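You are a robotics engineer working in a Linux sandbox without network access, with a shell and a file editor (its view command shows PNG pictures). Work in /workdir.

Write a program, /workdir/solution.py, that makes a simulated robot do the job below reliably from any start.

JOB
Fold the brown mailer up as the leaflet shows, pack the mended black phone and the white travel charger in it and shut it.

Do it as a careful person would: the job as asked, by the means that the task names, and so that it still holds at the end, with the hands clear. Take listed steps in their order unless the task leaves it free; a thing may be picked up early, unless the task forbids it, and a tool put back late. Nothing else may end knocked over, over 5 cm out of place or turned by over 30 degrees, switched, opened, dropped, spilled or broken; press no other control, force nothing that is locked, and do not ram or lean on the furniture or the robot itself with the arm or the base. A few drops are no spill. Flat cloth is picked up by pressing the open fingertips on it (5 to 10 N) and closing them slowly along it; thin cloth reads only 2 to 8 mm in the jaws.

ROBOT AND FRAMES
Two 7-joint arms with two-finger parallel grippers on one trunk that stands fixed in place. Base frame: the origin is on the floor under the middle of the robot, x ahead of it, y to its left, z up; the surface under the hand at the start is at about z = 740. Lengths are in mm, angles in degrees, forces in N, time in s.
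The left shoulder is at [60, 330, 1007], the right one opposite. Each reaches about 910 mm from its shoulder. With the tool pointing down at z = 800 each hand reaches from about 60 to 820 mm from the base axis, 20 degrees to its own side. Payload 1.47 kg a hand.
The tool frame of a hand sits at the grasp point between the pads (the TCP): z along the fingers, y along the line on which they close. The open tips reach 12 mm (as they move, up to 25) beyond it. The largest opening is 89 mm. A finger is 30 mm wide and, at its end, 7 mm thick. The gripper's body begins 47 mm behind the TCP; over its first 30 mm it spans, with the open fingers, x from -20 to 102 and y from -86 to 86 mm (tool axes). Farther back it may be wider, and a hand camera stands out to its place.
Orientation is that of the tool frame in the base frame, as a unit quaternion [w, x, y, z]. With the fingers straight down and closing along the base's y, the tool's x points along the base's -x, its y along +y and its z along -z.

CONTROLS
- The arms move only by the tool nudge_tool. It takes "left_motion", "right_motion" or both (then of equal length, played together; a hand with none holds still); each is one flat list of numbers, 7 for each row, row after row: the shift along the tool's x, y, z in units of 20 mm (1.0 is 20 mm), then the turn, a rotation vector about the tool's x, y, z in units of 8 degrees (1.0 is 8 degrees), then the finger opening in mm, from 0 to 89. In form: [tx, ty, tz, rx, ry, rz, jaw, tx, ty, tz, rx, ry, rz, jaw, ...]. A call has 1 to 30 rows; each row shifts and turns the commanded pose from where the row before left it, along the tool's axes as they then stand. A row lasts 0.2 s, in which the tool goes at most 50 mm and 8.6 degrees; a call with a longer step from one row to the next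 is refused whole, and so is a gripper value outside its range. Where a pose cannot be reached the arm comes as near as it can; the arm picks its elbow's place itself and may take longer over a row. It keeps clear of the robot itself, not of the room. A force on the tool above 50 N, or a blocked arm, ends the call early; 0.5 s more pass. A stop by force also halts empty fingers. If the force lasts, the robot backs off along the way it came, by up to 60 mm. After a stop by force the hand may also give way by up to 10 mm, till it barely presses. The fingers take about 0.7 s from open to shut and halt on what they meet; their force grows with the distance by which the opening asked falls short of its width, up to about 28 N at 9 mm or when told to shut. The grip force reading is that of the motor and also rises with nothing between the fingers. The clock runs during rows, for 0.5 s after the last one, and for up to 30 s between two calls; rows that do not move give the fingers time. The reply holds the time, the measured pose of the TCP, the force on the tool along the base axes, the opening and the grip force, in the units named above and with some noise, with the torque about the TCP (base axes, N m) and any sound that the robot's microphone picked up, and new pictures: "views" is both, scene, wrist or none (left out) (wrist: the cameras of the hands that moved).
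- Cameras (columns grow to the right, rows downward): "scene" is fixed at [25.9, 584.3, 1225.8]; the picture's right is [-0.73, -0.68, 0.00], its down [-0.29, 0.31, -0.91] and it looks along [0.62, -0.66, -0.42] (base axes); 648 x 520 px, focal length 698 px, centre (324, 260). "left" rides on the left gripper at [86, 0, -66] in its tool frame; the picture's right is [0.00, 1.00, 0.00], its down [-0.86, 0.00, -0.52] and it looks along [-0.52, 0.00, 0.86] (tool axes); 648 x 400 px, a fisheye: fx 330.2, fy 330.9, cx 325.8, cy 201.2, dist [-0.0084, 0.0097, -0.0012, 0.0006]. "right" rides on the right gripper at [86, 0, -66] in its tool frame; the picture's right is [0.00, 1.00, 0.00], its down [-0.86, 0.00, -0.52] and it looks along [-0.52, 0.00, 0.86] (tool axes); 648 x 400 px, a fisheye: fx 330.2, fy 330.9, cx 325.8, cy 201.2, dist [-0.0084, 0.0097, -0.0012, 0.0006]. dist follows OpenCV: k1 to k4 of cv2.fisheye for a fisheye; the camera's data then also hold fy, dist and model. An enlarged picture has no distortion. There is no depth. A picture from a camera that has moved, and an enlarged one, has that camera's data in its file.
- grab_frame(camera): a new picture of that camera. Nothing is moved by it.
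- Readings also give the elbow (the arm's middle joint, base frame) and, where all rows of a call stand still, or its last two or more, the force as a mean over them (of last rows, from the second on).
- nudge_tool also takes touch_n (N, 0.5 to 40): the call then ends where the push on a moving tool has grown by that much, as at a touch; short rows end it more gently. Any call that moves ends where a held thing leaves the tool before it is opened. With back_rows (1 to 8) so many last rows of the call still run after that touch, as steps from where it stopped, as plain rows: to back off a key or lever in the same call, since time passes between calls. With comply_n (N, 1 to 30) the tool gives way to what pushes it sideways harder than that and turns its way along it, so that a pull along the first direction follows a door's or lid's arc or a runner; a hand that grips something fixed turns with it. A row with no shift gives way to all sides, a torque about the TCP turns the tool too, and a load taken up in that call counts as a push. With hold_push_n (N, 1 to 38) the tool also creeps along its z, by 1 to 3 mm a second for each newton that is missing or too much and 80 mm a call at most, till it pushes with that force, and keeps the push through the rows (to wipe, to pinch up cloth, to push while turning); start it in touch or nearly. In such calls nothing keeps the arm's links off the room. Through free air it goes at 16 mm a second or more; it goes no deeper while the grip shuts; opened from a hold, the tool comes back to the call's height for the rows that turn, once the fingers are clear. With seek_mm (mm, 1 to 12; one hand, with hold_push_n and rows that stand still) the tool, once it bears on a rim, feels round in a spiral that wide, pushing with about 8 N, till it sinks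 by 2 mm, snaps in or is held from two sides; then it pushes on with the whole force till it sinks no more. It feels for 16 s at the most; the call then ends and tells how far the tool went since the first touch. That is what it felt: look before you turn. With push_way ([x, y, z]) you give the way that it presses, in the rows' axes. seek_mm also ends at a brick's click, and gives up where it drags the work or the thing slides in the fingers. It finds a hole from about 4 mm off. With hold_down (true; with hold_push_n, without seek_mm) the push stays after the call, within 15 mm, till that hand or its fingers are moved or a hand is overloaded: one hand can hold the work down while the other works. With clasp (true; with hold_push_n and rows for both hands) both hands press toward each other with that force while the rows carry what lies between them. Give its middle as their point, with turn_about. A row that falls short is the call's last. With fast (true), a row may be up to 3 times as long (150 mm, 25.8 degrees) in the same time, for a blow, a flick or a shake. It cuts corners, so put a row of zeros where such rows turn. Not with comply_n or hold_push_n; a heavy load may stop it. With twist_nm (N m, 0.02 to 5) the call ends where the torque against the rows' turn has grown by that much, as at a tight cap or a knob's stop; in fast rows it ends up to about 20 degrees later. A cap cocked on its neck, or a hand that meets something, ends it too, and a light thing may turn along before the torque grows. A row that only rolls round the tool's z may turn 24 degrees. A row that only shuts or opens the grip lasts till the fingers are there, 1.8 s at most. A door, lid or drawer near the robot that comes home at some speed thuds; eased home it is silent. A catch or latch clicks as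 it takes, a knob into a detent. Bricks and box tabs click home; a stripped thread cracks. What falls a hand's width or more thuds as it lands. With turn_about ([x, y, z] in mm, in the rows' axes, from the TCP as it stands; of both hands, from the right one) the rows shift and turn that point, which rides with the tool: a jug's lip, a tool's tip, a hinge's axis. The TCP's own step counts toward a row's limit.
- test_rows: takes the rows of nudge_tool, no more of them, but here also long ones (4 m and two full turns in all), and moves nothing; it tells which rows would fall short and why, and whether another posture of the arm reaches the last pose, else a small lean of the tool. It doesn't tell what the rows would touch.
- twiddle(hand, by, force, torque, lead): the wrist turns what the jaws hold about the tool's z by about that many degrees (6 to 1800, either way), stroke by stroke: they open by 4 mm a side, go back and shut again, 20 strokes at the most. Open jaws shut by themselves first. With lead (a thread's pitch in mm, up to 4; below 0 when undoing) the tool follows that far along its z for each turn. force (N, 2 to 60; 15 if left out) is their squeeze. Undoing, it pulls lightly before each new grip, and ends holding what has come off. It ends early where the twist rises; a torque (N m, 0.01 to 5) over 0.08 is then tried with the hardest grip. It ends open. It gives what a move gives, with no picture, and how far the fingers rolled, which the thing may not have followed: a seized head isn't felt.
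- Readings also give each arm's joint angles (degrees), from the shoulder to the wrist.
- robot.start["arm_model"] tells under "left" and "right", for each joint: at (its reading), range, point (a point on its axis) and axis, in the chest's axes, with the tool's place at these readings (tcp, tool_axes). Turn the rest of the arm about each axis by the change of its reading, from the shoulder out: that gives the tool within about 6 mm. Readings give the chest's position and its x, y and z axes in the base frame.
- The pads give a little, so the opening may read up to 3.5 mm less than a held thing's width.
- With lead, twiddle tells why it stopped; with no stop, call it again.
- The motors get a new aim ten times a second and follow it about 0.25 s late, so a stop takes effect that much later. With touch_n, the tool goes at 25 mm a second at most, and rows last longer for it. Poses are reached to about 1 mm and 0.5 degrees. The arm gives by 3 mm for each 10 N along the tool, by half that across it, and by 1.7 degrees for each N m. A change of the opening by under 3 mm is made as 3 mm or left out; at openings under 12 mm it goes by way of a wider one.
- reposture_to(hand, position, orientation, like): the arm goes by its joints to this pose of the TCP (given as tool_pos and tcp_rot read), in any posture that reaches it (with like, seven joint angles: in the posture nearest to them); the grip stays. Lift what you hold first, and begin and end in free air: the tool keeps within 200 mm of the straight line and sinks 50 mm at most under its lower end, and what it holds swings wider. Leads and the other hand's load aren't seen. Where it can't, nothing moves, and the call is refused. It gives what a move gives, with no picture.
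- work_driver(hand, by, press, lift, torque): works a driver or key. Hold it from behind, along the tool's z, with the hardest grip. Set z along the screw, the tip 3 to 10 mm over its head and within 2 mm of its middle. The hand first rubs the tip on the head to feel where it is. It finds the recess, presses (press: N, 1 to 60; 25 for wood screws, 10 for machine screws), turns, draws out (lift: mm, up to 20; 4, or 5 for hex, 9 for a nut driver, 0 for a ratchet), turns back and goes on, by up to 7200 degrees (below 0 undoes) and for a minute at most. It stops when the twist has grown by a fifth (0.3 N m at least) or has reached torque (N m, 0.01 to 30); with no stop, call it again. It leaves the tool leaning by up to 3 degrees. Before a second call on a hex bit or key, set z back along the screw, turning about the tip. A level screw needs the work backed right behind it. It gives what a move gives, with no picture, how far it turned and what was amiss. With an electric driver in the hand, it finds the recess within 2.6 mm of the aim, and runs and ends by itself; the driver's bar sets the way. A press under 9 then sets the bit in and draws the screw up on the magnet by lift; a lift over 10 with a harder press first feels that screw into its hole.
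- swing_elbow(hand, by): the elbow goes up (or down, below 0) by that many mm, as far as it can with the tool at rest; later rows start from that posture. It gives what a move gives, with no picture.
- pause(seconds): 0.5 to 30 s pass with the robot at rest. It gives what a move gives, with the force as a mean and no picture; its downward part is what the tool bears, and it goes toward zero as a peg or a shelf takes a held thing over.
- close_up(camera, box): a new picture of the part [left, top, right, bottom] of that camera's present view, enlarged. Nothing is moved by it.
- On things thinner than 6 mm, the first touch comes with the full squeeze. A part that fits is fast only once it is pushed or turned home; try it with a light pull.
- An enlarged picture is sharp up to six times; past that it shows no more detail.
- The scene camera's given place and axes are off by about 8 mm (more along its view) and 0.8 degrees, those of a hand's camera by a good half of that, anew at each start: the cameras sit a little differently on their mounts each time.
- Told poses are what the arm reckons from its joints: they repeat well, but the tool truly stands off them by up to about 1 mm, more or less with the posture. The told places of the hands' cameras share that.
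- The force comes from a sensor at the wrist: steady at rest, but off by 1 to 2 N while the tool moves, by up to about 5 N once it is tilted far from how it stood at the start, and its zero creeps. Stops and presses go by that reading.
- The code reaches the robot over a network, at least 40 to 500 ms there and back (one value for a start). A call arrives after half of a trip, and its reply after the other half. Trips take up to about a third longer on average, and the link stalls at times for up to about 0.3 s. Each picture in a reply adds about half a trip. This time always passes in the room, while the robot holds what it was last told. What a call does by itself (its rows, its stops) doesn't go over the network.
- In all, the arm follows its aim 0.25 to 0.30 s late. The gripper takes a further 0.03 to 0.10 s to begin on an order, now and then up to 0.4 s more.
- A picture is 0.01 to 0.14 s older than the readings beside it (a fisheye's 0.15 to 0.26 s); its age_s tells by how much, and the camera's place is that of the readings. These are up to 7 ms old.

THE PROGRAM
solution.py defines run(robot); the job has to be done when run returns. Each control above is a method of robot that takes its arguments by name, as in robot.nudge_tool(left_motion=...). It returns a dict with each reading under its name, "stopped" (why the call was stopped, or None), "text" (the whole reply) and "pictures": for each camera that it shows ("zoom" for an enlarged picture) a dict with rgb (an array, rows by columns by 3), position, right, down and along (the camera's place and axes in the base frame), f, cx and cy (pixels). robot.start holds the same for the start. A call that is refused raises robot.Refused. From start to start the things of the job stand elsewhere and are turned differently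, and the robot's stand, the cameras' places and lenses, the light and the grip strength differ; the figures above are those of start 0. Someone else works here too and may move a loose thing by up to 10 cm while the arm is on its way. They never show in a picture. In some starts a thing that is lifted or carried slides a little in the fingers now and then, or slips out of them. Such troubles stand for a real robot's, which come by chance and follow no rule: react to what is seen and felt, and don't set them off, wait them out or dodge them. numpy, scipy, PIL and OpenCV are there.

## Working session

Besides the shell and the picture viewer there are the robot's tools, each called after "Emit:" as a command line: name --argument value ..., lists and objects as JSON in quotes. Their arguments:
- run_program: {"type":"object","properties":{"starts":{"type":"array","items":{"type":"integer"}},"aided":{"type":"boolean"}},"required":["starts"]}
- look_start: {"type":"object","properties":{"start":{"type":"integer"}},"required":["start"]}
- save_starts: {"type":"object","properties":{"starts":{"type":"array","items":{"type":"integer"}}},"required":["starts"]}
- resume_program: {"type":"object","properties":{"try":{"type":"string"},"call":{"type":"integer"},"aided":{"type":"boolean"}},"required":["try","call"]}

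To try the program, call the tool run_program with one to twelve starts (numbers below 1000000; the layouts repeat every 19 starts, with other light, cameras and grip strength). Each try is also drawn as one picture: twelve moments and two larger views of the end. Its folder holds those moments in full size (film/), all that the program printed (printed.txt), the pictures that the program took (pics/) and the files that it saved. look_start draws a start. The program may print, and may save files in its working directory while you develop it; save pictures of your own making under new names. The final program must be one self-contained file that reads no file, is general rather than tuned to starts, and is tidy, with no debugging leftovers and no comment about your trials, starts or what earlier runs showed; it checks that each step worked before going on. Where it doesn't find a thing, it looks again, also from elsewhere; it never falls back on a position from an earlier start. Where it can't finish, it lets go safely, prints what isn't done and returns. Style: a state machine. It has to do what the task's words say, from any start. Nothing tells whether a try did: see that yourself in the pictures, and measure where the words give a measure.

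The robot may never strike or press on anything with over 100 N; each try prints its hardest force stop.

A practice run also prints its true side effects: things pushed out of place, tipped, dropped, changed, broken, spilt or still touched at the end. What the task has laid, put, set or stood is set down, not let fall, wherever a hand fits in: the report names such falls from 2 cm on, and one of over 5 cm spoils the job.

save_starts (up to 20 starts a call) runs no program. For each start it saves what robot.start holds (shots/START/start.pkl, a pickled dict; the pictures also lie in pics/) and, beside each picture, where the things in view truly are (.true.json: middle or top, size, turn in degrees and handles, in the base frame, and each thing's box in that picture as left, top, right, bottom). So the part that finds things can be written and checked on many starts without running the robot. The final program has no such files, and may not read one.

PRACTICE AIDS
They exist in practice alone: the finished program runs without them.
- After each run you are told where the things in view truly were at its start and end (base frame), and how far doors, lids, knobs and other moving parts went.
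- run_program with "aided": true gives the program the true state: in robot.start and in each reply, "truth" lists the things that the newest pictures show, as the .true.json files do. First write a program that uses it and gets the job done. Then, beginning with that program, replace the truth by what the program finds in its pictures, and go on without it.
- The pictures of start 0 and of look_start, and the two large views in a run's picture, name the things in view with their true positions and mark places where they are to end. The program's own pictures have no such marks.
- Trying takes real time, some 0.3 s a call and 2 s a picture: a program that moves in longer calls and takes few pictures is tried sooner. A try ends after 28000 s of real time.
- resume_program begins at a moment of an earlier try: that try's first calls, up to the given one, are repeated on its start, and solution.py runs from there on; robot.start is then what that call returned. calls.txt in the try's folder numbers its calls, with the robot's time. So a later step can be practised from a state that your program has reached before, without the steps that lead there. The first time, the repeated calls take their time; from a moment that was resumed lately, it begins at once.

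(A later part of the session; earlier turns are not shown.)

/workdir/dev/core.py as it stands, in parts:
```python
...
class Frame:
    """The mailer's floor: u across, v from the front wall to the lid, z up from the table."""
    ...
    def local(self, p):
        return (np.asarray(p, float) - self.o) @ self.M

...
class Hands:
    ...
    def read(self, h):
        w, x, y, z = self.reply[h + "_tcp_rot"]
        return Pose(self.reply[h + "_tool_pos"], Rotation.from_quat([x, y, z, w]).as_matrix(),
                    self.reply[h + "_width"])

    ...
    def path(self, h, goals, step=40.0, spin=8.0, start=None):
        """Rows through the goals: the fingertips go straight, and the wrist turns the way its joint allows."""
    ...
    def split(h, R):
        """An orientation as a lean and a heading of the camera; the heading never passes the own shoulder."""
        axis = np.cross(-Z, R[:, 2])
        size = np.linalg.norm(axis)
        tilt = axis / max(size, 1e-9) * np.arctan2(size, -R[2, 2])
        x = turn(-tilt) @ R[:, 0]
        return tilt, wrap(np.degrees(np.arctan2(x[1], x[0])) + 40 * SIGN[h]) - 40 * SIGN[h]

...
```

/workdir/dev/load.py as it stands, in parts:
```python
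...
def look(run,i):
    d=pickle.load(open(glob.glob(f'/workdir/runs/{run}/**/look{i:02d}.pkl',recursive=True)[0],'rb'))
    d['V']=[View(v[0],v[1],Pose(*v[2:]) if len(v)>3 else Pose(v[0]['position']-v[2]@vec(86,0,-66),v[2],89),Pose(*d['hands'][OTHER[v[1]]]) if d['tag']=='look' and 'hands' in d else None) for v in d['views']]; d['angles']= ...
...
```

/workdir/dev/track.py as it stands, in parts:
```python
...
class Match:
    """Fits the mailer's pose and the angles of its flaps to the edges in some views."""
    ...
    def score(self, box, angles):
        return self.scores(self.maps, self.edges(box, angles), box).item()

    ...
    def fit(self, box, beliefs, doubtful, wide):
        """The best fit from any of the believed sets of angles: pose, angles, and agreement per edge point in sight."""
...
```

```bash
cd /workdir/dev; cat sight.py track.py
```

```text
def panels():
    """The blank's panels: parent, a point and the axis of the hinge, and the outline when flat."""
    def rect(u0, u1, v0, v1):
        return [(u0, v0), (u1, v0), (u1, v1), (u0, v1)]

    out = {"base": (None, (0, 0), X, rect(-88.3, 88.3, -51.5, 51.5)),
           "back": ("base", (0, 51.5), X, rect(-85, 85, 51.5, 112.5)),
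           "front": ("base", (0, -51.5), -X, rect(-85, 85, -112.5, -51.5)),
           "lid": ("back", (0, 112.5), X, rect(-77, 77, 112.5, 212)),
           "tuck": ("lid", (0, 212), X, [(-73, 212), (73, 212), (73, 250), (57, 268), (-57, 268), (-73, 250)])}
    ear = [(85, 55), (129, 55), (132, 58.5), (132, 95), (107, 109.5), (85, 111)]
    wing = [(77, 115), (100, 123), (118, 140), (129.5, 158), (129.5, 188), (77, 206)]
    for h, s in SIGN.items():
        for name, parent, u, outline in (
                ("back ear", "back", 85, ear), ("front ear", "front", 85, np.multiply(ear, (1, -1))),
                ("wing", "lid", 77, wing), ("wall", "base", 88.3, rect(88.3, 149.5, -53, 53)),
                ("ridge", h + " wall", 149.5, rect(149.5, 156, -50, 50)),
                ("lining", h + " ridge", 156, [(156, -50), (215, -46), (215, 46), (156, 50)])):
            out[f"{h} {name}"] = (parent, (s * u, 0), -s * Y, np.multiply(outline, (s, 1)))
    return {name: (parent, vec(*at, 1.5), axis, cv2.convexHull(np.float32(outline))[:, 0].astype(float))
            for name, (parent, at, axis, outline) in out.items()}


PANELS = panels()
# Length, width and height of the top face's body, and whether it is lighter or darker than the wood.
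THINGS = {"phone": (110, 48, 16, -1), "charger": (50, 38, 22, 1)}


def within(outline, points):
    """How deep the points lie inside a convex outline; below 0 outside."""
    along = np.roll(outline, -1, 0) - outline
    inward = along[:, ::-1] * (-1, 1) / np.linalg.norm(along, axis=1, keepdims=True)
    return (points[..., :2] @ inward.T - (outline * inward).sum(1)).min(-1)


def border(outline, pitch=5.0):
    """Points along a convex outline, and the outward direction at each."""
    points, normals = [], []
    for a, b in zip(outline, np.roll(outline, -1, 0)):
        n = int(np.linalg.norm(b - a) / pitch)
        points += [(*(a + (b - a) * (i + 0.5) / n), 0) for i in range(n)]
        normals += [unit((b[1] - a[1], a[0] - b[0], 0))] * n
    return np.array(points), np.array(normals)


def rim():
    """The flat blank's outline against the table."""
    points, normals = (np.vstack(a) for a in zip(*(border(panel[3]) for panel in PANELS.values())))
    bare = np.all([within(p[3], points + k * normals) < -0.5 for p in PANELS.values() for k in (4, 8)], 0)
    return points[bare], normals[bare]


class View:
    """A picture of a hand's camera. `grey` is about 0 on the wood, 0.2 on card and 0.6 on uncoloured things."""

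    def __init__(self, picture, hand, pose, other=None):
        self.data, self.hand, self.R = picture, hand, pose.R
        self.rgb = picture["rgb"].astype(np.float32) + 4
        soft = cv2.GaussianBlur(self.rgb, (0, 0), 0.7)
        self.light = np.log(soft.mean(-1))
        self.grey = np.log(soft[..., 2] / soft[..., 0])
        warm = self.grey < np.percentile(self.grey, 15) + 0.25
        self.grey -= np.percentile(self.grey[warm], 40)
        self.light -= np.median(self.light[warm])
        hidden = np.zeros(self.grey.shape, np.uint8)
        for P in filter(None, (pose, other)):
            y, z = P.jaw / 2, tip_reach(P.jaw)
            parts = [[(x, side * (y + a), z + b) for x in (-18, 18) for a, b in section] for side in (1, -1)
                     for section in (((-5, 3), (9, 3), (15, -36), (-6, -40)), ((-6, -36), (15, -32), (34, -56), (-10, -58)))]
            if P is other:
                parts += [[(x, y, z) for x in xs for y in (-w, w) for z in zs] for xs, w, zs in
                          (((-28, 28), 58, (-44, -90)), ((-60, 42), 50, (-85, -135)), ((30, 108), 18, (-58, -125)), ((-45, 45), 45, (-135, -190)))]
            for corners in parts:
                points = P.p + np.array(corners) @ P.R.T
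                if ((points - picture["position"]) @ picture["along"]).min() > 5:
                    cv2.fillConvexPoly(hidden, cv2.convexHull(np.int32(np.clip(self.project(points, np.zeros(6)), -5000, 5000))), 1)
        self.hidden = hidden > 0
        self.grey[self.hidden] = self.light[self.hidden] = np.nan

    def place(self, mount):
        """The camera's position and axes, put right by the mount's shift and turn."""
        axes = np.array([self.data[k] for k in ("right", "down", "along")])
        return self.data["position"] + self.R @ mount[:3], axes @ turn(self.R @ np.radians(mount[3:])).T

    def project(self, points, mount):
        position, axes = self.place(mount)
        x, y, z = np.moveaxis((points - position) @ axes.T, -1, 0)
        c = self.data
        if "dist" in c:
            r = np.hypot(x, y) + 1e-9
            a = np.arctan2(r, z)
            k = a * np.polyval([*c["dist"][::-1], 1], a * a) / r
        else:
            k = 1 / np.maximum(z, 1e-3)
        return np.stack([c["cx"] + c["f"] * k * x, c["cy"] + c.get("fy", c["f"]) * k * y], -1)


def sample(image, uv):
    """The image's values at these pixels; NaN outside it."""
    return ndimage.map_coordinates(image, [uv[..., 1], uv[..., 0]], order=1, cval=np.nan)


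class Plan:
    """A grid over the table, seen from above."""

    def __init__(self, low, high, cell):
        self.low, self.cell = np.array(low, float), cell
        self.xy = np.stack(np.meshgrid(*(np.arange(a, b, cell) for a, b in zip(low, high)), indexing="ij"), -1)
        self.shape = self.xy.shape[:2]

    def at(self, z):
        return np.dstack([self.xy, np.full(self.shape, z)])

    def index(self, points):
        return np.round((np.asarray(points)[..., :2] - self.low) / self.cell).astype(np.int32)

    def distance(self, mask):
        """How far each cell is from the mask."""
        return ndimage.distance_transform_edt(~mask) * self.cell


class Sight:
    """Finds things in views; learns how the cameras sit from the flat blank."""

    def __init__(self):
        self.mount = {h: np.zeros(6) for h in HANDS}

    def pixels(self, view, points):
        return view.project(points, self.mount[view.hand])

    def search_flat(self, views):
        """The pose at which the flat blank's outline best matches steps from wood to card."""
        plan = Plan((150, -600), (950, 600), 4)
        slope, seen = np.zeros((2, *plan.shape)), np.zeros(plan.shape)
        for view in views:
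            grey = sample(view.grey, self.pixels(view, plan.at(TABLE + 2)))
            good = ndimage.binary_erosion(grey < 0.4, iterations=2)
            grey = np.where(grey < 0.4, grey, 0.1)
            for i, order in enumerate(((1, 0), (0, 1))):
                slope[i] += good * np.clip(ndimage.gaussian_filter(grey, 1.2, order) / 0.05, -1, 1)
            seen += good
        slope = np.float32(ndimage.gaussian_filter(slope / np.sqrt(np.maximum(seen, 1)), (0, 0.8, 0.8)))
        points, normals = rim()
        stencil, best = Plan((-280, -280), (280 + plan.cell, 280 + plan.cell), plan.cell), (-1.0, None)
        for yaw in range(0, 360, 3):
            kernel = np.zeros((2, *stencil.shape), np.float32)
            for i in range(2):
                np.add.at(kernel[i], tuple(stencil.index(points @ rot(Z, yaw).T).T), -(normals @ rot(Z, yaw).T)[:, i])
            score = sum(cv2.filter2D(s, -1, k, borderType=cv2.BORDER_CONSTANT) for s, k in zip(slope, kernel))
            top = np.unravel_index(score.argmax(), score.shape)
            if score[top] / len(points) > best[0]:
                best = score[top] / len(points), Frame((*plan.xy[top], TABLE), yaw)
        return best[1]

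    def flat_edges(self, view, box, reach):
        """Where the steps from card to wood are: model points, their pixels, and the direction across per mm."""
        points, normals = rim()
        facing = (box.local(view.place(self.mount[view.hand])[0]) - points) * normals
        points = points + np.where(facing.sum(1) > 0, 1.5, 3.0)[:, None] * Z
        offsets = np.arange(-reach - 4, reach + 4.1, 0.5)
        strip = (points[:, None, None] + normals[:, None, None] * offsets[:, None, None]
                 + np.cross(Z, normals)[:, None, None] * np.arange(-2, 3)[:, None])
        uv = self.pixels(view, box.world(strip))
        profile = sample(view.grey, uv).mean(2)
        good = profile.max(1) < 0.45
        fall = -ndimage.gaussian_filter1d(profile, 2.5, order=1)[:, 7:-7]
        i = np.clip(np.nan_to_num(fall).argmax(1), 1, fall.shape[1] - 2)
        rows = np.arange(len(i))
        a, b, c = (fall[rows, i + k] for k in (-1, 0, 1))
        good &= (b > 0.008) & (b >= a) & (b >= c)
        across, along = (uv[rows, i + 8, 2] - uv[rows, i + 6, 2]), uv[rows, i + 7, 3] - uv[rows, i + 7, 1]
        found = uv[rows, i + 7, 2] + across * (0.25 * (a - c) / np.minimum(a - 2 * b + c, -1e-9))[:, None]
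        normal = along[:, ::-1] * (1, -1)
        normal /= np.linalg.norm(normal, axis=1, keepdims=True)
        return points[good], found[good], normal[good]

    def calibrate(self, views, box):
        """Refines the blank's pose and the cameras' mounts; returns the pose and how many points agree."""
        def unpack(x):
            return Frame((x[0], x[1], TABLE), x[2]), dict(zip(HANDS, x[3:].reshape(2, 6)))

        def misfit(x):
            frame, mounts = unpack(x)
            out = [((view.project(frame.world(points), mounts[view.hand]) - found) * normal).sum(1)
                   for view, (points, found, normal) in zip(views, edges)]
            return np.concatenate(out + [x[3:] / np.tile((6, 6, 6, 0.6, 0.6, 0.6), 2)])

        x = np.r_[box.o[:2], box.yaw, np.zeros(12)]
        for reach in (12, 8, 4, 3):
            box, self.mount = unpack(x)
            edges = [self.flat_edges(view, box, reach) for view in views]
            x = least_squares(misfit, x, loss="cauchy", f_scale=reach / 4, x_scale="jac").x
        box, self.mount = unpack(x)
        return box, int((np.abs(misfit(x)) < 1.5).sum())

    def bare(self, views, plan):
        """The cells that most views show as wood or flat card."""
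        votes = np.zeros(plan.shape)
        for view in views:
            uv = self.pixels(view, plan.at(TABLE))
            grey = sample(view.grey, uv)
            votes += np.where((abs(grey) < 0.32) & (sample(view.light, uv) > -0.8), 1.1, -1.0 * np.isfinite(grey))
        labels, _ = ndimage.label(ndimage.binary_opening(votes > 0, iterations=2))
        return labels == np.bincount(labels[labels > 0], minlength=2)[1:].argmax() + 1

    def thing(self, views, name, plan, allowed=True, floor=0.0, least=0.5):
        """Finds the phone or the charger by its top face; returns a frame with u along it, and its width."""
        length, width, height, shade = THINGS[name]
        stencil = Plan((-72, -72), (72 + plan.cell, 72 + plan.cell), plan.cell).at(0)
        best = (least, None)
        for across, top, penalty in ((width, height, 0), (height, width, 0.1)):
            uvs = [self.pixels(view, plan.at(TABLE + floor + top)) for view in views]
            grey = np.fmin.reduce([sample(view.grey, uv) for view, uv in zip(views, uvs)])
            light = np.fmax.reduce([sample(view.light, uv) for view, uv in zip(views, uvs)])
            plain = np.float32(np.clip((np.nan_to_num(grey, nan=0.3) - 0.18) / 0.3, 0, 1))
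            own = plain * np.float32(np.where(np.nan_to_num(light) * shade > 0, 1, 0.6 if shade < 0 else 0))
            around = own if floor > 10 else plain

            def match(yaw):
                u, v, _ = np.moveaxis(np.abs(stencil @ rot(Z, yaw)), -1, 0)
                out = np.maximum(u - length / 2, v - across / 2)
                inner = np.float32(np.clip(0.5 - out / plan.cell, 0, 1))
                ring = (1 - inner) * (out < 12)
                score = cv2.filter2D(own, -1, inner / inner.sum()) - cv2.filter2D(around, -1, ring / ring.sum())
                cell = np.unravel_index((score * allowed).argmax(), score.shape)
                return (score * allowed)[cell] - penalty, (Frame((*plan.xy[cell], TABLE + floor), yaw), across)

            rough = max(map(match, range(0, 180, 12)), key=lambda m: m[0])[1][0].yaw
            best = max([best, *map(match, np.arange(rough - 7.5, rough + 8, 1.5))], key=lambda m: m[0])
        return best[1]


def placed(angles):
    """The turn and shift that take each panel from the flat blank to its place."""
    folds = turn(np.radians([axis * angles[name] for name, (_, _, axis, _) in PANELS.items()]))
    out = {}
    for fold, (name, (parent, at, _, _)) in zip(folds, PANELS.items()):
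        R, t = out.get(parent, (np.eye(3), np.zeros(3)))
        out[name] = R @ fold, t + R @ (at - fold @ at)
    return out


def panel_edges(name):
    """Points on the edges of both faces of a panel, their directions, and the hinge that each lies on."""
    points, normals = border(PANELS[name][3])
    hinge = np.full(len(points), -1)
    for i, (other, (parent, _, _, outline)) in enumerate(PANELS.items()):
        if name == parent or other == PANELS[name][0]:
            hinge[within(outline, points + normals) > 0] = max(i, list(PANELS).index(name))
    return np.vstack([points, points + 3 * Z]), np.tile(np.cross(Z, normals), (2, 1)), np.tile(hinge, 2)


EDGES = {name: panel_edges(name) for name in PANELS}


def edges_in_sight(angles, eye):
    """Points on the edges that the folded mailer shows to an eye, and their directions."""
    places = placed(angles)
    sharp = np.abs([angles[name] for name in PANELS] + [90]) > 40
    points, ways = [], []
    for name, (R, t) in places.items():
        p, way, hinge = EDGES[name]
        points.append(p[sharp[hinge]] @ R.T + t)
        ways.append(way[sharp[hinge]] @ R.T)
    points, ways = np.vstack(points), np.vstack(ways)
    for name, (R, t) in places.items():
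        a, b = (points - t) @ R, (eye - t) @ R
        k = (1.5 - a[:, 2]) / (b[2] - a[:, 2])
        seen = (k < 0.002) | (k > 1) | (within(PANELS[name][3], a + k[:, None] * (b - a)) < 0.05)
        points, ways = points[seen], ways[seen]
    return points, ways


def edge_maps(view):
    """For twelve directions, how much each pixel looks like an edge that runs that way."""
    x, y = np.meshgrid(*[np.arange(-7, 8)] * 2)
    red, _, blue = np.moveaxis(np.log(view.rgb + 10), -1, 0)
    channels, maps = (np.log(view.rgb.mean(-1) + 10), 2 * (blue - red)), []
    for a in range(0, 180, 15):
        along, across = x * cosd(a) + y * sind(a), y * cosd(a) - x * sind(a)
        kernel = across * np.exp(-0.5 * ((along / 2.5) ** 2 + (across / 0.8) ** 2))
        step = np.hypot(*(cv2.filter2D(c, -1, 2 * kernel / np.abs(kernel).sum()) for c in channels))
        step = step ** 2 / (step ** 2 + 0.1 * step + 0.04 ** 2)
        maps.append(np.where(view.hidden, 0, step - cv2.GaussianBlur(step, (0, 0), 4) - 0.08))
    return np.float32(maps)


class Match:
    """Fits the mailer's pose and the angles of its flaps to the edges in some views."""

    def __init__(self, sight, views):
        self.sight, self.views = sight, views
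        self.maps = [edge_maps(view) for view in views]

    def edges(self, box, angles):
        """For each view the edges' points, their directions in the picture, and weights that count no place twice."""
        out = []
        for view in self.views:
            points, ways = edges_in_sight(angles, box.local(view.place(self.sight.mount[view.hand])[0]))
            a, b = self.sight.pixels(view, box.world([points, points + ways]))
            way = np.arctan2(*(b - a).T[::-1])
            marks = np.c_[a, 3 * np.cos(2 * way), 3 * np.sin(2 * way)]
            i, j = cKDTree(marks).query_pairs(7, output_type="ndarray").T
            near = np.exp(-((marks[i] - marks[j]) ** 2).sum(1) / 12)
            out.append((points, np.degrees(way), 1 / (1 + np.bincount(np.r_[i, j], np.r_[near, near], len(a)))))
        return out

    def scores(self, maps, edges, box, steps=np.zeros(1)):
        """How well the edges agree with the maps, for each turn and shift of the mailer by these steps."""
        shifts, out = np.stack(np.meshgrid(steps, steps, [0], indexing="ij"), -1), []
        for turned in 0.6 * steps[np.abs(steps) < 70]:
            total = 0
            for view, layers, (points, way, weight) in zip(self.views, maps, edges):
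                uv = self.sight.pixels(view, Frame(box.o, box.yaw + turned).world(points) + shifts)
                layer = np.broadcast_to(np.round((way - turned) / 15) % 12, uv.shape[:-1])
                total = total + ndimage.map_coordinates(layers, [layer, uv[..., 1], uv[..., 0]], order=1) @ weight
            out.append(total)
        return np.array(out)

    def poses(self, box, angles, span, step):
        """The poses within `span` mm that match better than those next to them, the best first."""
        maps = self.maps if step < 3 else [ndimage.gaussian_filter(np.maximum(m, 0), (0, 2.5, 2.5)) for m in self.maps]
        steps = np.arange(-span, span + step / 2, step)
        edges = self.edges(box, angles)
        if span > 5:
            edges = [[a[e[0][:, 2] < 70][::2] for a in e] for e in edges]
        scores = self.scores(maps, edges, box, steps)
        peaks = sorted(zip(*np.nonzero(scores == ndimage.maximum_filter(scores, 5))), key=lambda peak: -scores[peak])
        return [Frame(box.o + (steps[i], steps[j], 0), box.yaw + 0.6 * steps[np.abs(steps) < 70][k]) for k, i, j in peaks]

    def score(self, box, angles):
        return self.scores(self.maps, self.edges(box, angles), box).item()

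    def fold(self, box, angles, name, options):
        """Turns a flap to the best of these angles; it stays as it is where the views do not tell."""
        low, high = -42 if name.endswith(("ear", "wing", "lid")) else 0, 92 if name == "lid" else 120
        trials = [angles] + [{**angles, name: a} for a in options if low <= a <= high]
        return max(trials, key=lambda trial: self.score(box, trial) - 0.015 * abs(trial[name] - angles[name]))

    def refine(self, box, angles, doubtful):
        """The best fit near this one; the doubtful flaps are tried at every angle."""
        loose = [f"{h} {flap}" for h in HANDS if angles[h + " wall"] < 45 for flap in ("back ear", "front ear")]
        loose += ["back", "front"] * (len(loose) == 4)
        hidden = [f"{h} {flap}" for h in HANDS if angles[h + " wall"] > 70 for flap in ("ridge", "lining")]
        doubtful = [name for name in doubtful if name not in hidden]
        box = self.poses(box, angles, 12, 1.5)[0]
        for step in (2.4, 2.4, 0.8):
            box = self.poses(box, angles, 1.5 * step, step / 2)[0]
            for name in PANELS:
                if name in (*doubtful, *loose, "lid"):
                    angles = self.fold(box, angles, name, angles[name] + step * vec(-3, -2, -1, 1, 2, 3))
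            for name in doubtful:
                angles = self.fold(box, angles, name, range(-42, 121, 3))
            loose, doubtful = loose + doubtful, []
        return box, angles

    def fit(self, box, beliefs, doubtful, wide):
        """The best fit from any of the believed sets of angles: pose, angles, and agreement per edge point in sight."""
        starts = [(box, angles) for angles in beliefs]
        if wide:
            starts = [(self.poses(pose, angles, 6, 1.5)[0], angles) for angles in beliefs
                      for pose in self.poses(box, angles, 126, 6)[:8]]
            starts = sorted(starts, key=lambda start: -self.score(*start))[:2]
        fits = [self.refine(*start, doubtful) for start in starts]
        box, angles = max(fits, key=lambda fit: self.score(*fit) + 0.7 * (fit is fits[0]))
        seen = sum((sample(np.float32(~view.hidden), self.sight.pixels(view, box.world(points))) > 0.5) @ weight
                   for view, (points, _, weight) in zip(self.views, self.edges(box, angles)))
        return box, angles, self.score(box, angles) / max(seen, 80)
```

```bash
cd /workdir/dev; cat dbg.py aid.py load.py mkres.py sub.py; cat /tmp/t5.py /tmp/v1.py /tmp/x3.py; ls /workdir/runs | tail -40
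```

```text
np.set_printoptions(precision=1, suppress=True, linewidth=200)
TRUE = {}
FRESH = []
SHOWN = {}
def _note(self, r):
    if r.get('truth') is not None:
        FRESH[:] = [t['name'].replace('brown mailer ', '') for t in r['truth']]
        for t in r['truth']: TRUE[t['name'].replace('brown mailer ', '')] = t
    extra = [l for l in r['text'].split('\n') if l and l != 'taken' and not l.startswith(('left_', 'right_', 'chest', 'time_s', 'left joints allow', 'right joints allow')) and not l.startswith(('hardest press', 'stops so far')) and 'as much as was asked' not in l and 'f, cx and cy' not in l]
    if r.get('right_elbow') and r['right_elbow'][1] < -440: extra.append(f'ELBOW {r["right_elbow"]}')
    if extra: print('   >>', ' | '.join(extra)[:300])
_call = Hands.call
def _traced(self, control, **a):
    _call(self, control, **a); _note(self, self.reply)
Hands.call = _traced
def true_frame():
    m = TRUE['brown mailer']; yaw = m['yaw']
    a = np.array(m['centre'][:2]); R = rot(Z, yaw)[:2, :2]
    piv = {'back wall': (0, 51.5), 'front wall': (0, -51.5), 'left outer wall': (-88.3, 0), 'right outer wall': (88.3, 0)}
    P = [(np.zeros(2), a)] + [(np.array(v), np.array(TRUE[n]['pivot'][:2])) for n, v in piv.items() if n in FRESH]
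    L = np.array([p[0] for p in P]); Wd = np.array([p[1] for p in P])
    if len(P) > 2:
        l, w = L - L.mean(0), Wd - Wd.mean(0)
        y2 = np.degrees(np.arctan2((l[:, 0] * w[:, 1] - l[:, 1] * w[:, 0]).sum(), (l * w).sum()))
        yaw += .5 * np.clip(wrap(y2 - yaw), -.9, .9)
    o = (Wd - L @ rot(Z, yaw)[:2, :2].T).mean(0)
    return Frame([*o, 740], yaw)
def angles(tag=''):
    m = TRUE['brown mailer']
    short = lambda n: ''.join(w[0] for w in n.split()) if n != 'lid' else n
    print('   ', tag, 'box', m['centre'], m['yaw'], m['tilt'], ' '.join(f"{short(n)}={TRUE[n]['now']:.0f}" for n in sorted(FRESH) if 'now' in TRUE[n] and abs(TRUE[n]['now'] - SHOWN.get(n, 0)) > 1.9))
    for n in FRESH:
        if 'now' in TRUE[n] and abs(TRUE[n]['now'] - SHOWN.get(n, 0)) > 1.9: SHOWN[n] = TRUE[n]['now']
def peek(H, cam='scene', tag=''):
    _note(None, H.robot.grab_frame(camera=cam)); angles(tag)
def rep(H, B, tag='', hands=HANDS):
    print(f"[{H.reply['time_s']:.0f}] {tag}", *[f"| {h[0]} tip{B.local(H.read(h).tip)} F{H.force(h) @ B.M} w{H.width(h)}" for h in hands])
def joints(H, h): print('   ', h, np.round(H.reply[h + '_joint angles']))
import pickle
NAMES = {'back wall': 'back', 'front wall': 'front', 'lid': 'lid', 'tuck flap': 'tuck'}
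for a, b in (('left', 'right'), ('right', 'left')):
    NAMES.update({f'{a} back ear': f'{b} back ear', f'{a} front ear': f'{b} front ear', f'{a} lid wing': f'{b} wing', f'{a} outer wall': f'{b} wall', f'{a} wall top': f'{b} ridge', f'{a} inner wall': f'{b} lining'})
LOG = [0]; STEP = ['']
def true_angles(): return {v: TRUE[k]['now'] for k, v in NAMES.items() if k in TRUE}
MODEL = {'left': {'at': [44.23, -18.02, -7.76, 118.25, -2.42, 79.71, -142.59], 'range': [[-175.0, 175.0], [-116.0, 118.0], [-175.0, 175.0], [-3.0, 181.0], [-175.0, 175.0], [-95.0, 178.0], [-175.0, 175.0]], 'point': [[60.0, 330.0, 0.0], [60.0, 330.0, 0.0], [-5.0, 393.2, 278.6], [35.4, 363.8, 294.7], [316.6, 153.9, 309.2], [316.6, 153.9, 309.2], [376.9, 107.9, 212.1]], 'axis': [[0.0, 0.0, -1.0], [0.6975, 0.7165, 0.0], [0.2217, -0.2158, -0.9509], [0.5992, 0.7995, -0.0418], [-0.7826, 0.5959, 0.1801], [0.6058, 0.7956, -0.0002], [0.0013, -0.0007, 1.0]], 'slides': [False, False, False, False, False, False, False], 'tcp': [376.7, 108.0, 62.3], 'tool_axes': [[-1.0, -0.0022, 0.0013], [-0.0022, 1.0, 0.0007], [-0.0013, 0.0007, -1.0]]}, 'right': {'at': [-31.52, 24.92, 50.98, 89.62, -19.82, 74.98, -157.99], 'range': [[-175.0, 175.0], [-116.0, 118.0], [-175.0, 175.0], [-3.0, 181.0], [-175.0, 175.0], [-95.0, 178.0], [-175.0, 175.0]], 'point': [[60.0, -330.0, 0.0], [60.0, -330.0, 0.0], [165.2, -394.5, 265.7], [212.1, -375.4, 251.8], [546.1, -268.6, 233.5], [546.1, -268.6, 233.5], [616.6, -240.0, 136.5]], 'axis': [[0.0, 0.0, 1.0], [0.5228, 0.8525, 0.0], [0.3592, -0.2202, 0.9069], [-0.2716, 0.905, 0.3273], [0.8953, 0.3624, -0.2592], [-0.3752, 0.9269, -0.0001], [0.0001, -0.0001, -1.0]], 'slides': [False, False, False, False, False, False, False], 'tcp': [616.6, -240.1, -13.3], 'tool_axes': [[-1.0, -0.0005, -0.0001], [-0.0005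, 1.0, -0.0001], [0.0001, -0.0001, -1.0]]}}
SEEN = []
def log(J, tag):
    B = true_frame() if 'brown mailer' in TRUE else J.box
    pickle.dump(dict(tag=tag, step=STEP[0], views=SEEN[:], box=(B.o, B.yaw), guess=(J.box.o, J.box.yaw), angles=true_angles(), est=dict(J.angle), hoped=dict(J.hoped), fresh=[NAMES[k] for k in FRESH if k in NAMES], truth=dict(TRUE), mount=J.sight.mount, edge=J.edge, holder=J.holder, hands={h: (J.H.read(h).p, J.H.read(h).R, J.H.width(h)) for h in HANDS}), open(f'look{LOG[0]:02d}.pkl', 'wb'))
    LOG[0] += 1; SEEN.clear()
def wrap_method(cls, name, after):
    f = getattr(cls, name)
    def g(self, *a, **k):
        r = f(self, *a, **k); after(self, r, *a); return r
    setattr(cls, name, g)
wrap_method(Job, 'picture', lambda J, v, h: SEEN.append((v.data, h, J.H.read(h).p, J.H.read(h).R, J.H.width(h))))
wrap_method(Job, 'glance', lambda J, r, h, name, *a: (log(J, name), r or print('   glance: no', name)))
wrap_method(Job, 'survey', lambda J, r: (log(J, 'survey'), print('   edge', J.edge, J.box.o[:2], round(J.box.yaw), [t and t[0].o[:2] for t in J.things.values()])))
Q = []
wrap_method(Match, 'fit', lambda M, r, *a: Q.append(round(r[2] * 100)))
_look = Job.look
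LINE = []
def short(n): return ''.join(w[0] for w in n.split()) if ' ' in n else n
def traced_look(J, *hands):
    Q.clear(); hoped = [n for n in J.hoped if 'ridge' not in n and 'lining' not in n]; log0 = J.box; before = dict(J.angle), dict(J.hoped)
    try: _look(J, *hands)
    finally:
        s = f'L{LOG[0]}q' + '/'.join(map(str, Q)); T = true_angles()
        if 'brown mailer' in TRUE:
            B = true_frame(); e = B.local(J.box.o)[:2]; y = wrap(J.box.yaw - B.yaw)
            if np.abs(e).max() > 2.5 or abs(y) > 1.3: s += f' ERR{e[0]:.0f},{e[1]:.0f},{y:.1f}'
            hoped += [n for n in T if n not in hoped and n in [NAMES.get(k) for k in FRESH] and abs(T[n] - J.angle[n]) > 10]
        if np.linalg.norm(J.box.o - log0.o) > 6: s += f' moved{(J.box.o - log0.o)[:2].round()}'
        s += ''.join(f' {short(n)}={J.angle[n]:.0f}' + (f'({T[n]:.0f})' if n in T and abs(T[n] - J.angle[n]) > 4 else '') for n in hoped)
        LINE.append(s); TRUE['before'] = (log0.o, log0.yaw, *before); log(J, 'look')
Job.look = traced_look
def traced_state(name):
    f = getattr(Job, name)
    def g(J):
        STEP[0] = name; t = J.H.reply['time_s']
        try: f(J)
        except Trouble:
            rep(J.H, J.box, 'TROUBLE'); raise
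        finally:
            print(f'{t:.0f} {name}:', ' | '.join(LINE)); LINE.clear()
    setattr(Job, name, g)
for n in 'survey recover clear_area drag_blank turn_blank raise_tuck back_wall front_wall place_box right_ears left_ears left_wall right_wall pack_phone pack_charger right_wing tuck_flap left_wing shut_lid'.split(): traced_state(n)
class Proxy:
    def __init__(self, robot): self._r = robot
    def __getattr__(self, k): return getattr(self._r, k)
    def grab_frame(self, **a):
        r = self._r.grab_frame(**a); _note(None, r); return r
_run = run
def run(robot):
    _note(None, robot.start); _run(Proxy(robot))
exec(open('/workdir/dev/core.py').read()); exec(open('/workdir/dev/sight.py').read()); exec(open('/workdir/dev/track.py').read())
import json,glob,pickle,time,sys
np.set_printoptions(precision=2,suppress=True,linewidth=200)
def quatR(q): return Rotation.from_quat([*q[1:],q[0]]).as_matrix()
def shot(s):
    T={}
    for f in glob.glob(f'/workdir/shots/{s}/pics/*.true.json'):
        d=json.load(open(f)); d=d if isinstance(d,list) else d.get('things',d)
        for t in d: T[t['name']]=t
    st=pickle.load(open(f'/workdir/shots/{s}/start.pkl','rb'))
    return [View(st['pictures'][h],h,Pose(st[h+'_tool_pos'],quatR(st[h+'_tcp_rot']),89)) for h in HANDS],T
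def look(run,i):
    d=pickle.load(open(glob.glob(f'/workdir/runs/{run}/**/look{i:02d}.pkl',recursive=True)[0],'rb'))
    d['V']=[View(v[0],v[1],Pose(*v[2:]) if len(v)>3 else Pose(v[0]['position']-v[2]@vec(86,0,-66),v[2],89),Pose(*d['hands'][OTHER[v[1]]]) if d['tag']=='look' and 'hands' in d else None) for v in d['views']]; d['angles']={**dict.fromkeys(PANELS,0.),**d['angles']}; d['B']=Frame(*d['box']); d['S']=Sight(); d['S'].mount=d['mount']; return d
def bgr(v): return np.ascontiguousarray(v.data['rgb'][...,::-1])
def turbo(a,k=255,o=60): return cv2.applyColorMap(np.nan_to_num(a*k+o).clip(0,255).astype(np.uint8),cv2.COLORMAP_TURBO)

def draw(d,v,B,A,k=2):
    im=cv2.resize(bgr(v),None,fx=k,fy=k,interpolation=cv2.INTER_CUBIC)
    im[cv2.resize(np.uint8(v.hidden),None,fx=k,fy=k,interpolation=0)>0,1]//=2
    p,_=edges_in_sight(A,B.local(v.place(d['S'].mount[v.hand])[0]))
    for q in d['S'].pixels(v,B.world(p)): cv2.circle(im,tuple(np.int32(((q+.5)*k-.5).round())),1,(255,255,0),-1)
    return im
# mkres.py run look -> python text that rebuilds the Job's state after that look
import sys,pickle,numpy as np
d=pickle.load(open(f'/workdir/runs/{sys.argv[1]}/look{int(sys.argv[2]):02d}.pkl','rb'))
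T=d['truth']; things={n:[(t['centre'],t['yaw']) for k,t in T.items() if n in k][0] for n in ('phone','charger')}
print(f'''
def resumed(robot, packed=("phone", "charger"), holder=None, holds=None):
    robot.start["arm_model"] = MODEL; robot.start.setdefault("chest position", [0, 0, 1007])
    _note(None, robot.start); J = Job(Proxy(robot))
    J.box = Frame({[float(x) for x in d['guess'][0]]}, {float(d['guess'][1])}); J.angle = { {k:float(v) for k,v in d['est'].items()} }
    J.edge = {float(d['edge'])}; J.packed = set(packed); J.holder, J.holds = holder, holds
    J.sight.mount = {{h: np.array(m) for h, m in { {h:[float(x) for x in m] for h,m in d['mount'].items()} }.items()}}
    J.things = {{n: (Frame((*c[:2], TABLE), y + (90 if n == "phone" else 90)), THINGS[n][1]) for n, (c, y) in {things}.items()}}
    return J
''')
print('''
def carry_on(J):
    global Job
    J.survey = lambda: None; Job = lambda robot: J; _run(None)
''')
def sub(f,pairs):
    s=open(f).read()
    for a,b in pairs:
        assert s.count(a)==1,(f,a,s.count(a))
        s=s.replace(a,b)
    open(f,'w').write(s)
exec(open('/workdir/dev/load.py').read())
from multiprocessing import Pool
cv2.setNumThreads(1)
mode=sys.argv[1]
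ear=lambda h:{h+' back ear':88,h+' front ear':88}
wall=lambda h:{h+' wall':90,h+' ridge':90,h+' lining':90}
EXP={'raise_tuck':{'tuck':27},'back_wall':{'back':90,'lid':-12,'left back ear':-28,'right back ear':-28},'front_wall':{'front':86,'left front ear':-10,'right front ear':-10},
'right_ears':ear('right'),'left_ears':ear('left'),'left_wall':wall('left'),'right_wall':wall('right'),'lid_flaps':{'right wing':89},'last_wing':{'left wing':89},'shut':{'lid':91,'tuck':89},
'right_wing':{'right wing':89},'tuck_flap':{'tuck':89},'left_wing':{'left wing':89},'shut_lid':{'lid':91,'tuck':89}}
OLD={'tuck_flap':{'tuck':27},'shut':{'lid':-12},'shut_lid':{'lid':-12},'right_ears':{'right back ear':-30,'right front ear':-10},'left_ears':{'left back ear':-30,'left front ear':-10}}
def one(a):
    run,i=a
    d=look(run,i)
    if d['tag']!='look': return None
    V=[v for v in d['V'] if 'dist' in v.data]
    if not V: return None
    rng=np.random.default_rng(i+int(sys.argv[2])*100); B,A=d['B'],d['angles']
    exp=EXP.get(d['step'],{})
    A0={k:(v+rng.uniform(-5,5) if k in('lid','tuck') or (k in ('back','front') and A['left wall']<45 and v>15) else v) for k,v in A.items()}; A0.update(exp)
    if mode in('far','wrong'):
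        a=rng.uniform(0,360); F=Frame(B.o+rng.uniform(30,100)*vec(cosd(a),sind(a),0),B.yaw+rng.uniform(-25,25))
    else: F=Frame(B.o+(*rng.uniform(-10,10,2),0),B.yaw+rng.uniform(-3,3))
    if mode=='far' and len(V)<2: return None
    t=time.time(); M=Match(d['S'],V); doubt=[k for k in exp if 'ridge' not in k and 'lining' not in k]
    beliefs=[A0]+([{**A0,**OLD.get(d['step'],dict.fromkeys(exp,0))}] if exp else [])
    F1,A1,q=M.fit(F,beliefs,doubt,mode=='far')
    bad={k:(round(A[k]),round(A1[k])) for k in PANELS if abs(A[k]-A1[k])>6}
    return run,i,d['step'],len(V),bad,*B.local(F1.o)[:2],wrap(F1.yaw-B.yaw),q,time.time()-t
runs=sys.argv[3:] or ['037_start6','037_start8','037_start12','039_start11','039_start3','039_start2','038_start6']
jobs=[(r,i) for r in runs for i in range(min(len(glob.glob(f'/workdir/runs/{r}/look*.pkl'))-4*(r<'038'),13 if r=='039_start2' else 99))]
R=[r for r in Pool(2).map(one,jobs,1) if r]
E=np.array([r[5:] for r in R])
if mode=='wrong':
    for r in sorted(R,key=lambda r:-r[8])[:12]: print(*r[:4],np.array(r[5:])*(1,1,1,100,1))
else:
  for r in R:
    if r[4] or max(abs(r[5]),abs(r[6]))>3.3 or abs(r[7])>1.3 or r[8]<.075: print(*r[:5],np.array(r[5:])*(1,1,1,100,1))
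print(len(R),'mean',E.mean(0),'sd',E.std(0),'min',E.min(0),'max',E.max(0),sep='\n')
exec(open('/workdir/dev/load.py').read())
ims=[]
for a in sys.argv[1:]:
    run,i=a.split(':'); d=look(run,int(i))
    print(a,d['step'],{k:round(v) for k,v in d['angles'].items() if k in('back','front','lid','tuck','left wing','right wing')},len(d['V']))
    for v in d['V']:
        if 'dist' in v.data: ims.append(cv2.putText(bgr(v).copy(),a+v.hand[0],(5,20),0,.6,(0,0,255),2))
if len(ims)%2: ims.append(ims[0]*0)
cv2.imwrite('/tmp/m.png',np.vstack([np.hstack(ims[k:k+2]) for k in range(0,len(ims),2)]))
def run(robot):
    setup(robot); H.aim[h] = inner(180, 72, 25, 50)
    H.go(h, inner(140, 85, 25, 50), inner(95, 100, 25, 50), step=10); show('damage')
    H.go(h, inner(140, 90, 25, 50), inner(200, 80, 25, 50), step=10); show('rest')
    J.angle.update({'right wall': 45, 'right lining': 30})
    go = H.go
    def traced(hh, *a, **k):
        if len(a) == 15:
            go(hh, *a[:6], **k); show('ridge'); go(hh, *a[6:8], **k); show('ridge'); a = a[8:]
        r = go(hh, *a, **k); show('go'); return r
    H.go = traced
    J.right_wall()
037_start12
037_start2
037_start6
037_start8
038_start6
039_start11
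039_start2
039_start3
040_start2
041_start21
041_start26
041_start33
041_start36
042_start36
043_start36
044_start36
045_start36
046_start36
047_start36
048_start36
049_start36
050_start22
050_start24
050_start31
050_start32
050_start34
050_start55
051_start22
052_start22
053_start22
054_start22
055_start22
056_start22
057_start22
058_start20
058_start23
058_start27
058_start29
058_start37
058_start41
```

```bash
cd /workdir/dev; cat > /tmp/t6.py <<'EOF'
exec(open('/workdir/dev/load.py').read())
from multiprocessing import Pool
import os
cv2.setNumThreads(1)
def one(f):
    run=f.split('/')[3]; i=int(os.path.basename(f)[4:6])
    d0=pickle.load(open(f,'rb'))
    if d0['tag']!='look' or d0['step'] not in('shut_lid','shut','recover'): return None
    d=look(run,i); V=[v for v in d['V'] if 'dist' in v.data]
    if len(V)<2: return None
    B,A=d['B'],d['angles']; A={**d['est'],**{k:A[k] for k in d['fresh']}}
    M=Match(d['S'],V); out=[]
    for hyp in ({'lid':91,'tuck':89},{'lid':51,'tuck':180}):
        F1,A1,q=M.fit(Frame(B.o+(3,-2,0),B.yaw+1),[{**A,**hyp}],['lid','tuck'],False)
        out.append(f"s={M.score(F1,A1):.1f} q={q*100:.1f} lid={A1['lid']:.0f} tuck={A1['tuck']:.0f} e={B.local(F1.o)[:2].round()}")
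    return f"{run}:{i} {d['step']} true lid={A['lid']:.0f} tuck={A['tuck']:.0f} | "+' | '.join(out)
fs=sorted(f for f in glob.glob('/workdir/runs/0[45]*/look*.pkl'))
for r in Pool(2).map(one,fs,1):
    if r: print(r)
EOF
time python3 /tmp/t6.py
```

```text
041_start21:24 recover true lid=-9 tuck=28 | s=68.3 q=13.5 lid=-12 tuck=32 e=[-0.  0.] | s=68.4 q=13.5 lid=-12 tuck=32 e=[-0.  0.]
041_start21:38 shut_lid true lid=-11 tuck=88 | s=69.6 q=10.9 lid=-12 tuck=89 e=[-1.  0.] | s=69.1 q=10.8 lid=-12 tuck=90 e=[-1. -0.]
041_start21:39 shut_lid true lid=92 tuck=107 | s=35.2 q=8.0 lid=92 tuck=106 e=[-1. -1.] | s=34.6 q=7.9 lid=92 tuck=107 e=[-1. -1.]
041_start26:34 shut_lid true lid=-14 tuck=87 | s=60.3 q=9.3 lid=-17 tuck=94 e=[ 1. -2.] | s=68.3 q=10.4 lid=-15 tuck=90 e=[ 1. -1.]
041_start26:35 shut_lid true lid=92 tuck=86 | s=33.2 q=7.5 lid=92 tuck=86 e=[ 1. -2.] | s=32.9 q=7.5 lid=92 tuck=106 e=[ 1. -1.]
041_start33:33 shut_lid true lid=-13 tuck=88 | s=61.2 q=9.2 lid=-15 tuck=91 e=[0. 0.] | s=61.2 q=9.2 lid=-15 tuck=91 e=[0. 0.]
041_start33:34 shut_lid true lid=92 tuck=86 | s=34.8 q=7.8 lid=92 tuck=86 e=[ 0. -1.] | s=33.4 q=6.7 lid=92 tuck=180 e=[ 0. -1.]
041_start36:19 recover true lid=-12 tuck=70 | s=60.8 q=11.2 lid=-18 tuck=77 e=[ 1. -1.] | s=60.8 q=11.2 lid=-18 tuck=77 e=[ 1. -1.]
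041_start36:21 recover true lid=-12 tuck=70 | s=60.9 q=11.1 lid=-18 tuck=77 e=[ 1. -1.] | s=59.6 q=11.3 lid=-17 tuck=72 e=[ 1. -1.]
041_start36:29 recover true lid=-12 tuck=56 | s=63.9 q=11.1 lid=-12 tuck=57 e=[ 1. -1.] | s=63.9 q=11.1 lid=-12 tuck=57 e=[ 1. -1.]
041_start36:31 recover true lid=-12 tuck=56 | s=49.7 q=8.6 lid=-9 tuck=51 e=[ 1. -0.] | s=61.6 q=10.7 lid=-12 tuck=57 e=[ 1. -0.]
041_start36:38 shut_lid true lid=-12 tuck=89 | s=72.1 q=10.8 lid=-14 tuck=90 e=[ 1. -1.] | s=71.4 q=10.8 lid=-15 tuck=92 e=[ 1. -1.]
041_start36:39 shut_lid true lid=50 tuck=88 | s=46.8 q=9.4 lid=51 tuck=88 e=[ 1. -0.] | s=49.1 q=9.8 lid=51 tuck=89 e=[ 1. -1.]
041_start36:40 shut_lid true lid=50 tuck=71 | s=36.3 q=7.6 lid=51 tuck=73 e=[ 1. -2.] | s=36.3 q=7.6 lid=51 tuck=73 e=[ 1. -2.]
041_start36:41 shut_lid true lid=51 tuck=71 | s=40.5 q=8.8 lid=52 tuck=71 e=[ 0. -2.] | s=36.5 q=7.7 lid=51 tuck=73 e=[ 0. -2.]
041_start36:42 shut_lid true lid=51 tuck=71 | s=40.4 q=8.7 lid=52 tuck=71 e=[ 1. -2.] | s=35.8 q=7.6 lid=52 tuck=74 e=[ 1. -2.]
041_start36:43 shut_lid true lid=51 tuck=71 | s=39.6 q=8.5 lid=52 tuck=71 e=[ 1. -2.] | s=41.2 q=8.9 lid=52 tuck=72 e=[ 1. -2.]
044_start36:6 shut_lid true lid=-12 tuck=87 | s=71.8 q=10.8 lid=-13 tuck=86 e=[1. 0.] | s=74.3 q=11.2 lid=-15 tuck=90 e=[ 1. -1.]
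044_start36:7 shut_lid true lid=48 tuck=87 | s=31.3 q=6.2 lid=50 tuck=88 e=[2. 1.] | s=30.6 q=6.1 lid=50 tuck=88 e=[2. 0.]
044_start36:8 shut_lid true lid=48 tuck=87 | s=8.3 q=5.4 lid=78 tuck=87 e=[1. 0.] | s=13.2 q=8.1 lid=50 tuck=180 e=[ 1. -1.]
046_start36:0 shut_lid true lid=90 tuck=89 | s=37.4 q=8.4 lid=91 tuck=96 e=[ 1. -1.] | s=37.2 q=8.4 lid=91 tuck=111 e=[ 1. -1.]
048_start36:1 shut_lid true lid=49 tuck=71 | s=38.7 q=8.2 lid=49 tuck=72 e=[ 1. -1.] | s=31.0 q=6.8 lid=50 tuck=68 e=[1. 2.]
048_start36:2 shut_lid true lid=51 tuck=71 | s=43.8 q=9.5 lid=51 tuck=73 e=[1. 0.] | s=43.2 q=9.3 lid=51 tuck=74 e=[ 1. -0.]
049_start36:0 shut_lid true lid=90 tuck=89 | s=34.0 q=7.7 lid=92 tuck=86 e=[ 1. -1.] | s=38.0 q=7.7 lid=92 tuck=180 e=[ 1. -1.]
050_start22:8 recover true lid=-11 tuck=21 | s=79.2 q=17.7 lid=-12 tuck=24 e=[ 0. -0.] | s=71.6 q=16.0 lid=-4 tuck=19 e=[ 0. -1.]
050_start22:19 recover true lid=-11 tuck=22 | s=71.3 q=13.0 lid=-15 tuck=27 e=[-1. -1.] | s=71.0 q=12.9 lid=-15 tuck=27 e=[-1. -1.]
050_start22:22 recover true lid=-11 tuck=22 | s=70.3 q=12.9 lid=-14 tuck=26 e=[-1. -0.] | s=70.3 q=12.9 lid=-14 tuck=26 e=[-1. -0.]
050_start22:25 recover true lid=-11 tuck=22 | s=70.8 q=13.0 lid=-15 tuck=27 e=[-1. -0.] | s=70.8 q=13.0 lid=-15 tuck=27 e=[-1. -0.]
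050_start22:28 recover true lid=-11 tuck=22 | s=67.5 q=12.4 lid=-14 tuck=26 e=[-1. -0.] | s=67.5 q=12.4 lid=-14 tuck=26 e=[-1. -0.]
050_start22:31 recover true lid=-11 tuck=22 | s=71.7 q=13.1 lid=-15 tuck=27 e=[-1. -1.] | s=71.6 q=13.1 lid=-15 tuck=27 e=[-1. -1.]
050_start24:31 shut_lid true lid=-11 tuck=88 | s=71.5 q=10.6 lid=-12 tuck=88 e=[1. 0.] | s=74.5 q=11.1 lid=-15 tuck=91 e=[ 1. -1.]
050_start24:32 shut_lid true lid=92 tuck=108 | s=29.7 q=6.8 lid=92 tuck=89 e=[ 1. -1.] | s=30.0 q=6.9 lid=92 tuck=108 e=[ 1. -1.]
050_start31:30 shut_lid true lid=-13 tuck=87 | s=61.3 q=9.6 lid=-15 tuck=91 e=[ 0. -1.] | s=60.9 q=9.5 lid=-15 tuck=91 e=[ 0. -0.]
050_start31:31 shut_lid true lid=92 tuck=109 | s=27.2 q=6.4 lid=92 tuck=109 e=[-0. -2.] | s=26.1 q=4.2 lid=-39 tuck=117 e=[-0. -2.]
050_start32:10 recover true lid=-10 tuck=22 | s=78.2 q=17.6 lid=-13 tuck=25 e=[ 0. -1.] | s=72.9 q=16.3 lid=-6 tuck=17 e=[ 0. -0.]
050_start32:35 shut_lid true lid=-12 tuck=88 | s=67.6 q=10.1 lid=-13 tuck=88 e=[-1.  0.] | s=71.7 q=10.8 lid=-15 tuck=91 e=[-1. -1.]
050_start32:36 shut_lid true lid=92 tuck=107 | s=33.4 q=7.6 lid=92 tuck=107 e=[-0. -2.] | s=33.1 q=7.5 lid=92 tuck=107 e=[-0. -2.]
050_start34:6 recover true lid=-10 tuck=22 | s=78.2 q=17.9 lid=-12 tuck=28 e=[ 2. -0.] | s=80.9 q=18.3 lid=-9 tuck=19 e=[2. 0.]
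050_start34:31 shut_lid true lid=-12 tuck=88 | s=71.9 q=11.0 lid=-15 tuck=92 e=[-0. -3.] | s=72.1 q=11.0 lid=-15 tuck=92 e=[-0. -3.]
050_start34:32 shut_lid true lid=92 tuck=107 | s=35.2 q=8.3 lid=92 tuck=107 e=[-0. -3.] | s=34.6 q=8.1 lid=92 tuck=107 e=[-1. -3.]
050_start55:6 recover true lid=-9 tuck=22 | s=63.2 q=14.3 lid=-15 tuck=29 e=[0. 1.] | s=64.4 q=14.4 lid=-6 tuck=21 e=[ 1. -0.]
050_start55:20 recover true lid=-9 tuck=22 | s=54.3 q=10.7 lid=-12 tuck=27 e=[ 1. -1.] | s=54.3 q=10.7 lid=-12 tuck=27 e=[ 1. -1.]
050_start55:34 shut_lid true lid=-11 tuck=88 | s=54.7 q=8.2 lid=-12 tuck=88 e=[ 1. -1.] | s=53.5 q=8.1 lid=-15 tuck=93 e=[ 1. -2.]
050_start55:35 shut_lid true lid=92 tuck=90 | s=33.1 q=7.6 lid=92 tuck=90 e=[ 1. -2.] | s=32.2 q=6.6 lid=92 tuck=180 e=[ 0. -3.]
058_start20:2 recover true lid=-1 tuck=0 | s=71.5 q=18.6 lid=-8 tuck=18 e=[0. 1.] | s=71.9 q=18.2 lid=-5 tuck=88 e=[0. 0.]
058_start20:32 shut_lid true lid=-13 tuck=87 | s=76.0 q=11.5 lid=-15 tuck=89 e=[-0. -1.] | s=76.2 q=11.6 lid=-15 tuck=89 e=[-0. -1.]
058_start20:33 shut_lid true lid=91 tuck=86 | s=35.8 q=8.2 lid=92 tuck=91 e=[-0. -2.] | s=31.3 q=4.8 lid=-42 tuck=180 e=[-0. -2.]
058_start23:32 shut_lid true lid=-12 tuck=88 | s=77.9 q=12.5 lid=-15 tuck=92 e=[-0.  0.] | s=77.9 q=12.5 lid=-15 tuck=92 e=[-0.  0.]
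058_start23:33 shut_lid true lid=91 tuck=110 | s=34.6 q=8.1 lid=92 tuck=86 e=[ 1. -1.] | s=33.4 q=7.0 lid=92 tuck=180 e=[ 1. -2.]
058_start27:33 shut_lid true lid=-14 tuck=88 | s=60.9 q=9.2 lid=-18 tuck=93 e=[-1. -2.] | s=62.9 q=9.4 lid=-15 tuck=89 e=[-1. -0.]
058_start27:34 shut_lid true lid=92 tuck=88 | s=27.4 q=6.2 lid=92 tuck=88 e=[-1. -2.] | s=28.4 q=5.7 lid=92 tuck=180 e=[-1. -3.]
058_start29:33 shut_lid true lid=-13 tuck=87 | s=50.7 q=7.7 lid=-18 tuck=94 e=[-0. -1.] | s=48.8 q=7.4 lid=-15 tuck=90 e=[-0.  0.]
058_start29:34 shut_lid true lid=-17 tuck=91 | s=24.5 q=5.7 lid=92 tuck=108 e=[ 0. -2.] | s=24.6 q=5.7 lid=92 tuck=108 e=[ 0. -2.]
058_start29:35 shut_lid true lid=51 tuck=180 | s=11.0 q=6.8 lid=28 tuck=89 e=[-0. -0.] | s=10.8 q=7.1 lid=50 tuck=180 e=[-0. -0.]
058_start37:30 shut_lid true lid=-13 tuck=88 | s=64.3 q=9.9 lid=-14 tuck=89 e=[ 1. -1.] | s=64.3 q=9.9 lid=-14 tuck=89 e=[ 1. -1.]
058_start37:31 shut_lid true lid=92 tuck=86 | s=30.7 q=7.1 lid=92 tuck=88 e=[ 1. -2.] | s=30.6 q=7.1 lid=92 tuck=108 e=[ 1. -2.]
058_start41:32 shut_lid true lid=-13 tuck=88 | s=71.8 q=11.0 lid=-15 tuck=90 e=[-0. -2.] | s=71.8 q=11.0 lid=-15 tuck=90 e=[-0. -2.]
058_start41:33 shut_lid true lid=92 tuck=86 | s=30.1 q=6.9 lid=92 tuck=107 e=[-0. -2.] | s=21.4 q=3.8 lid=69 tuck=180 e=[-0. -2.]
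real	2m35.716s
user	4m49.800s
sys	0m1.559s
```

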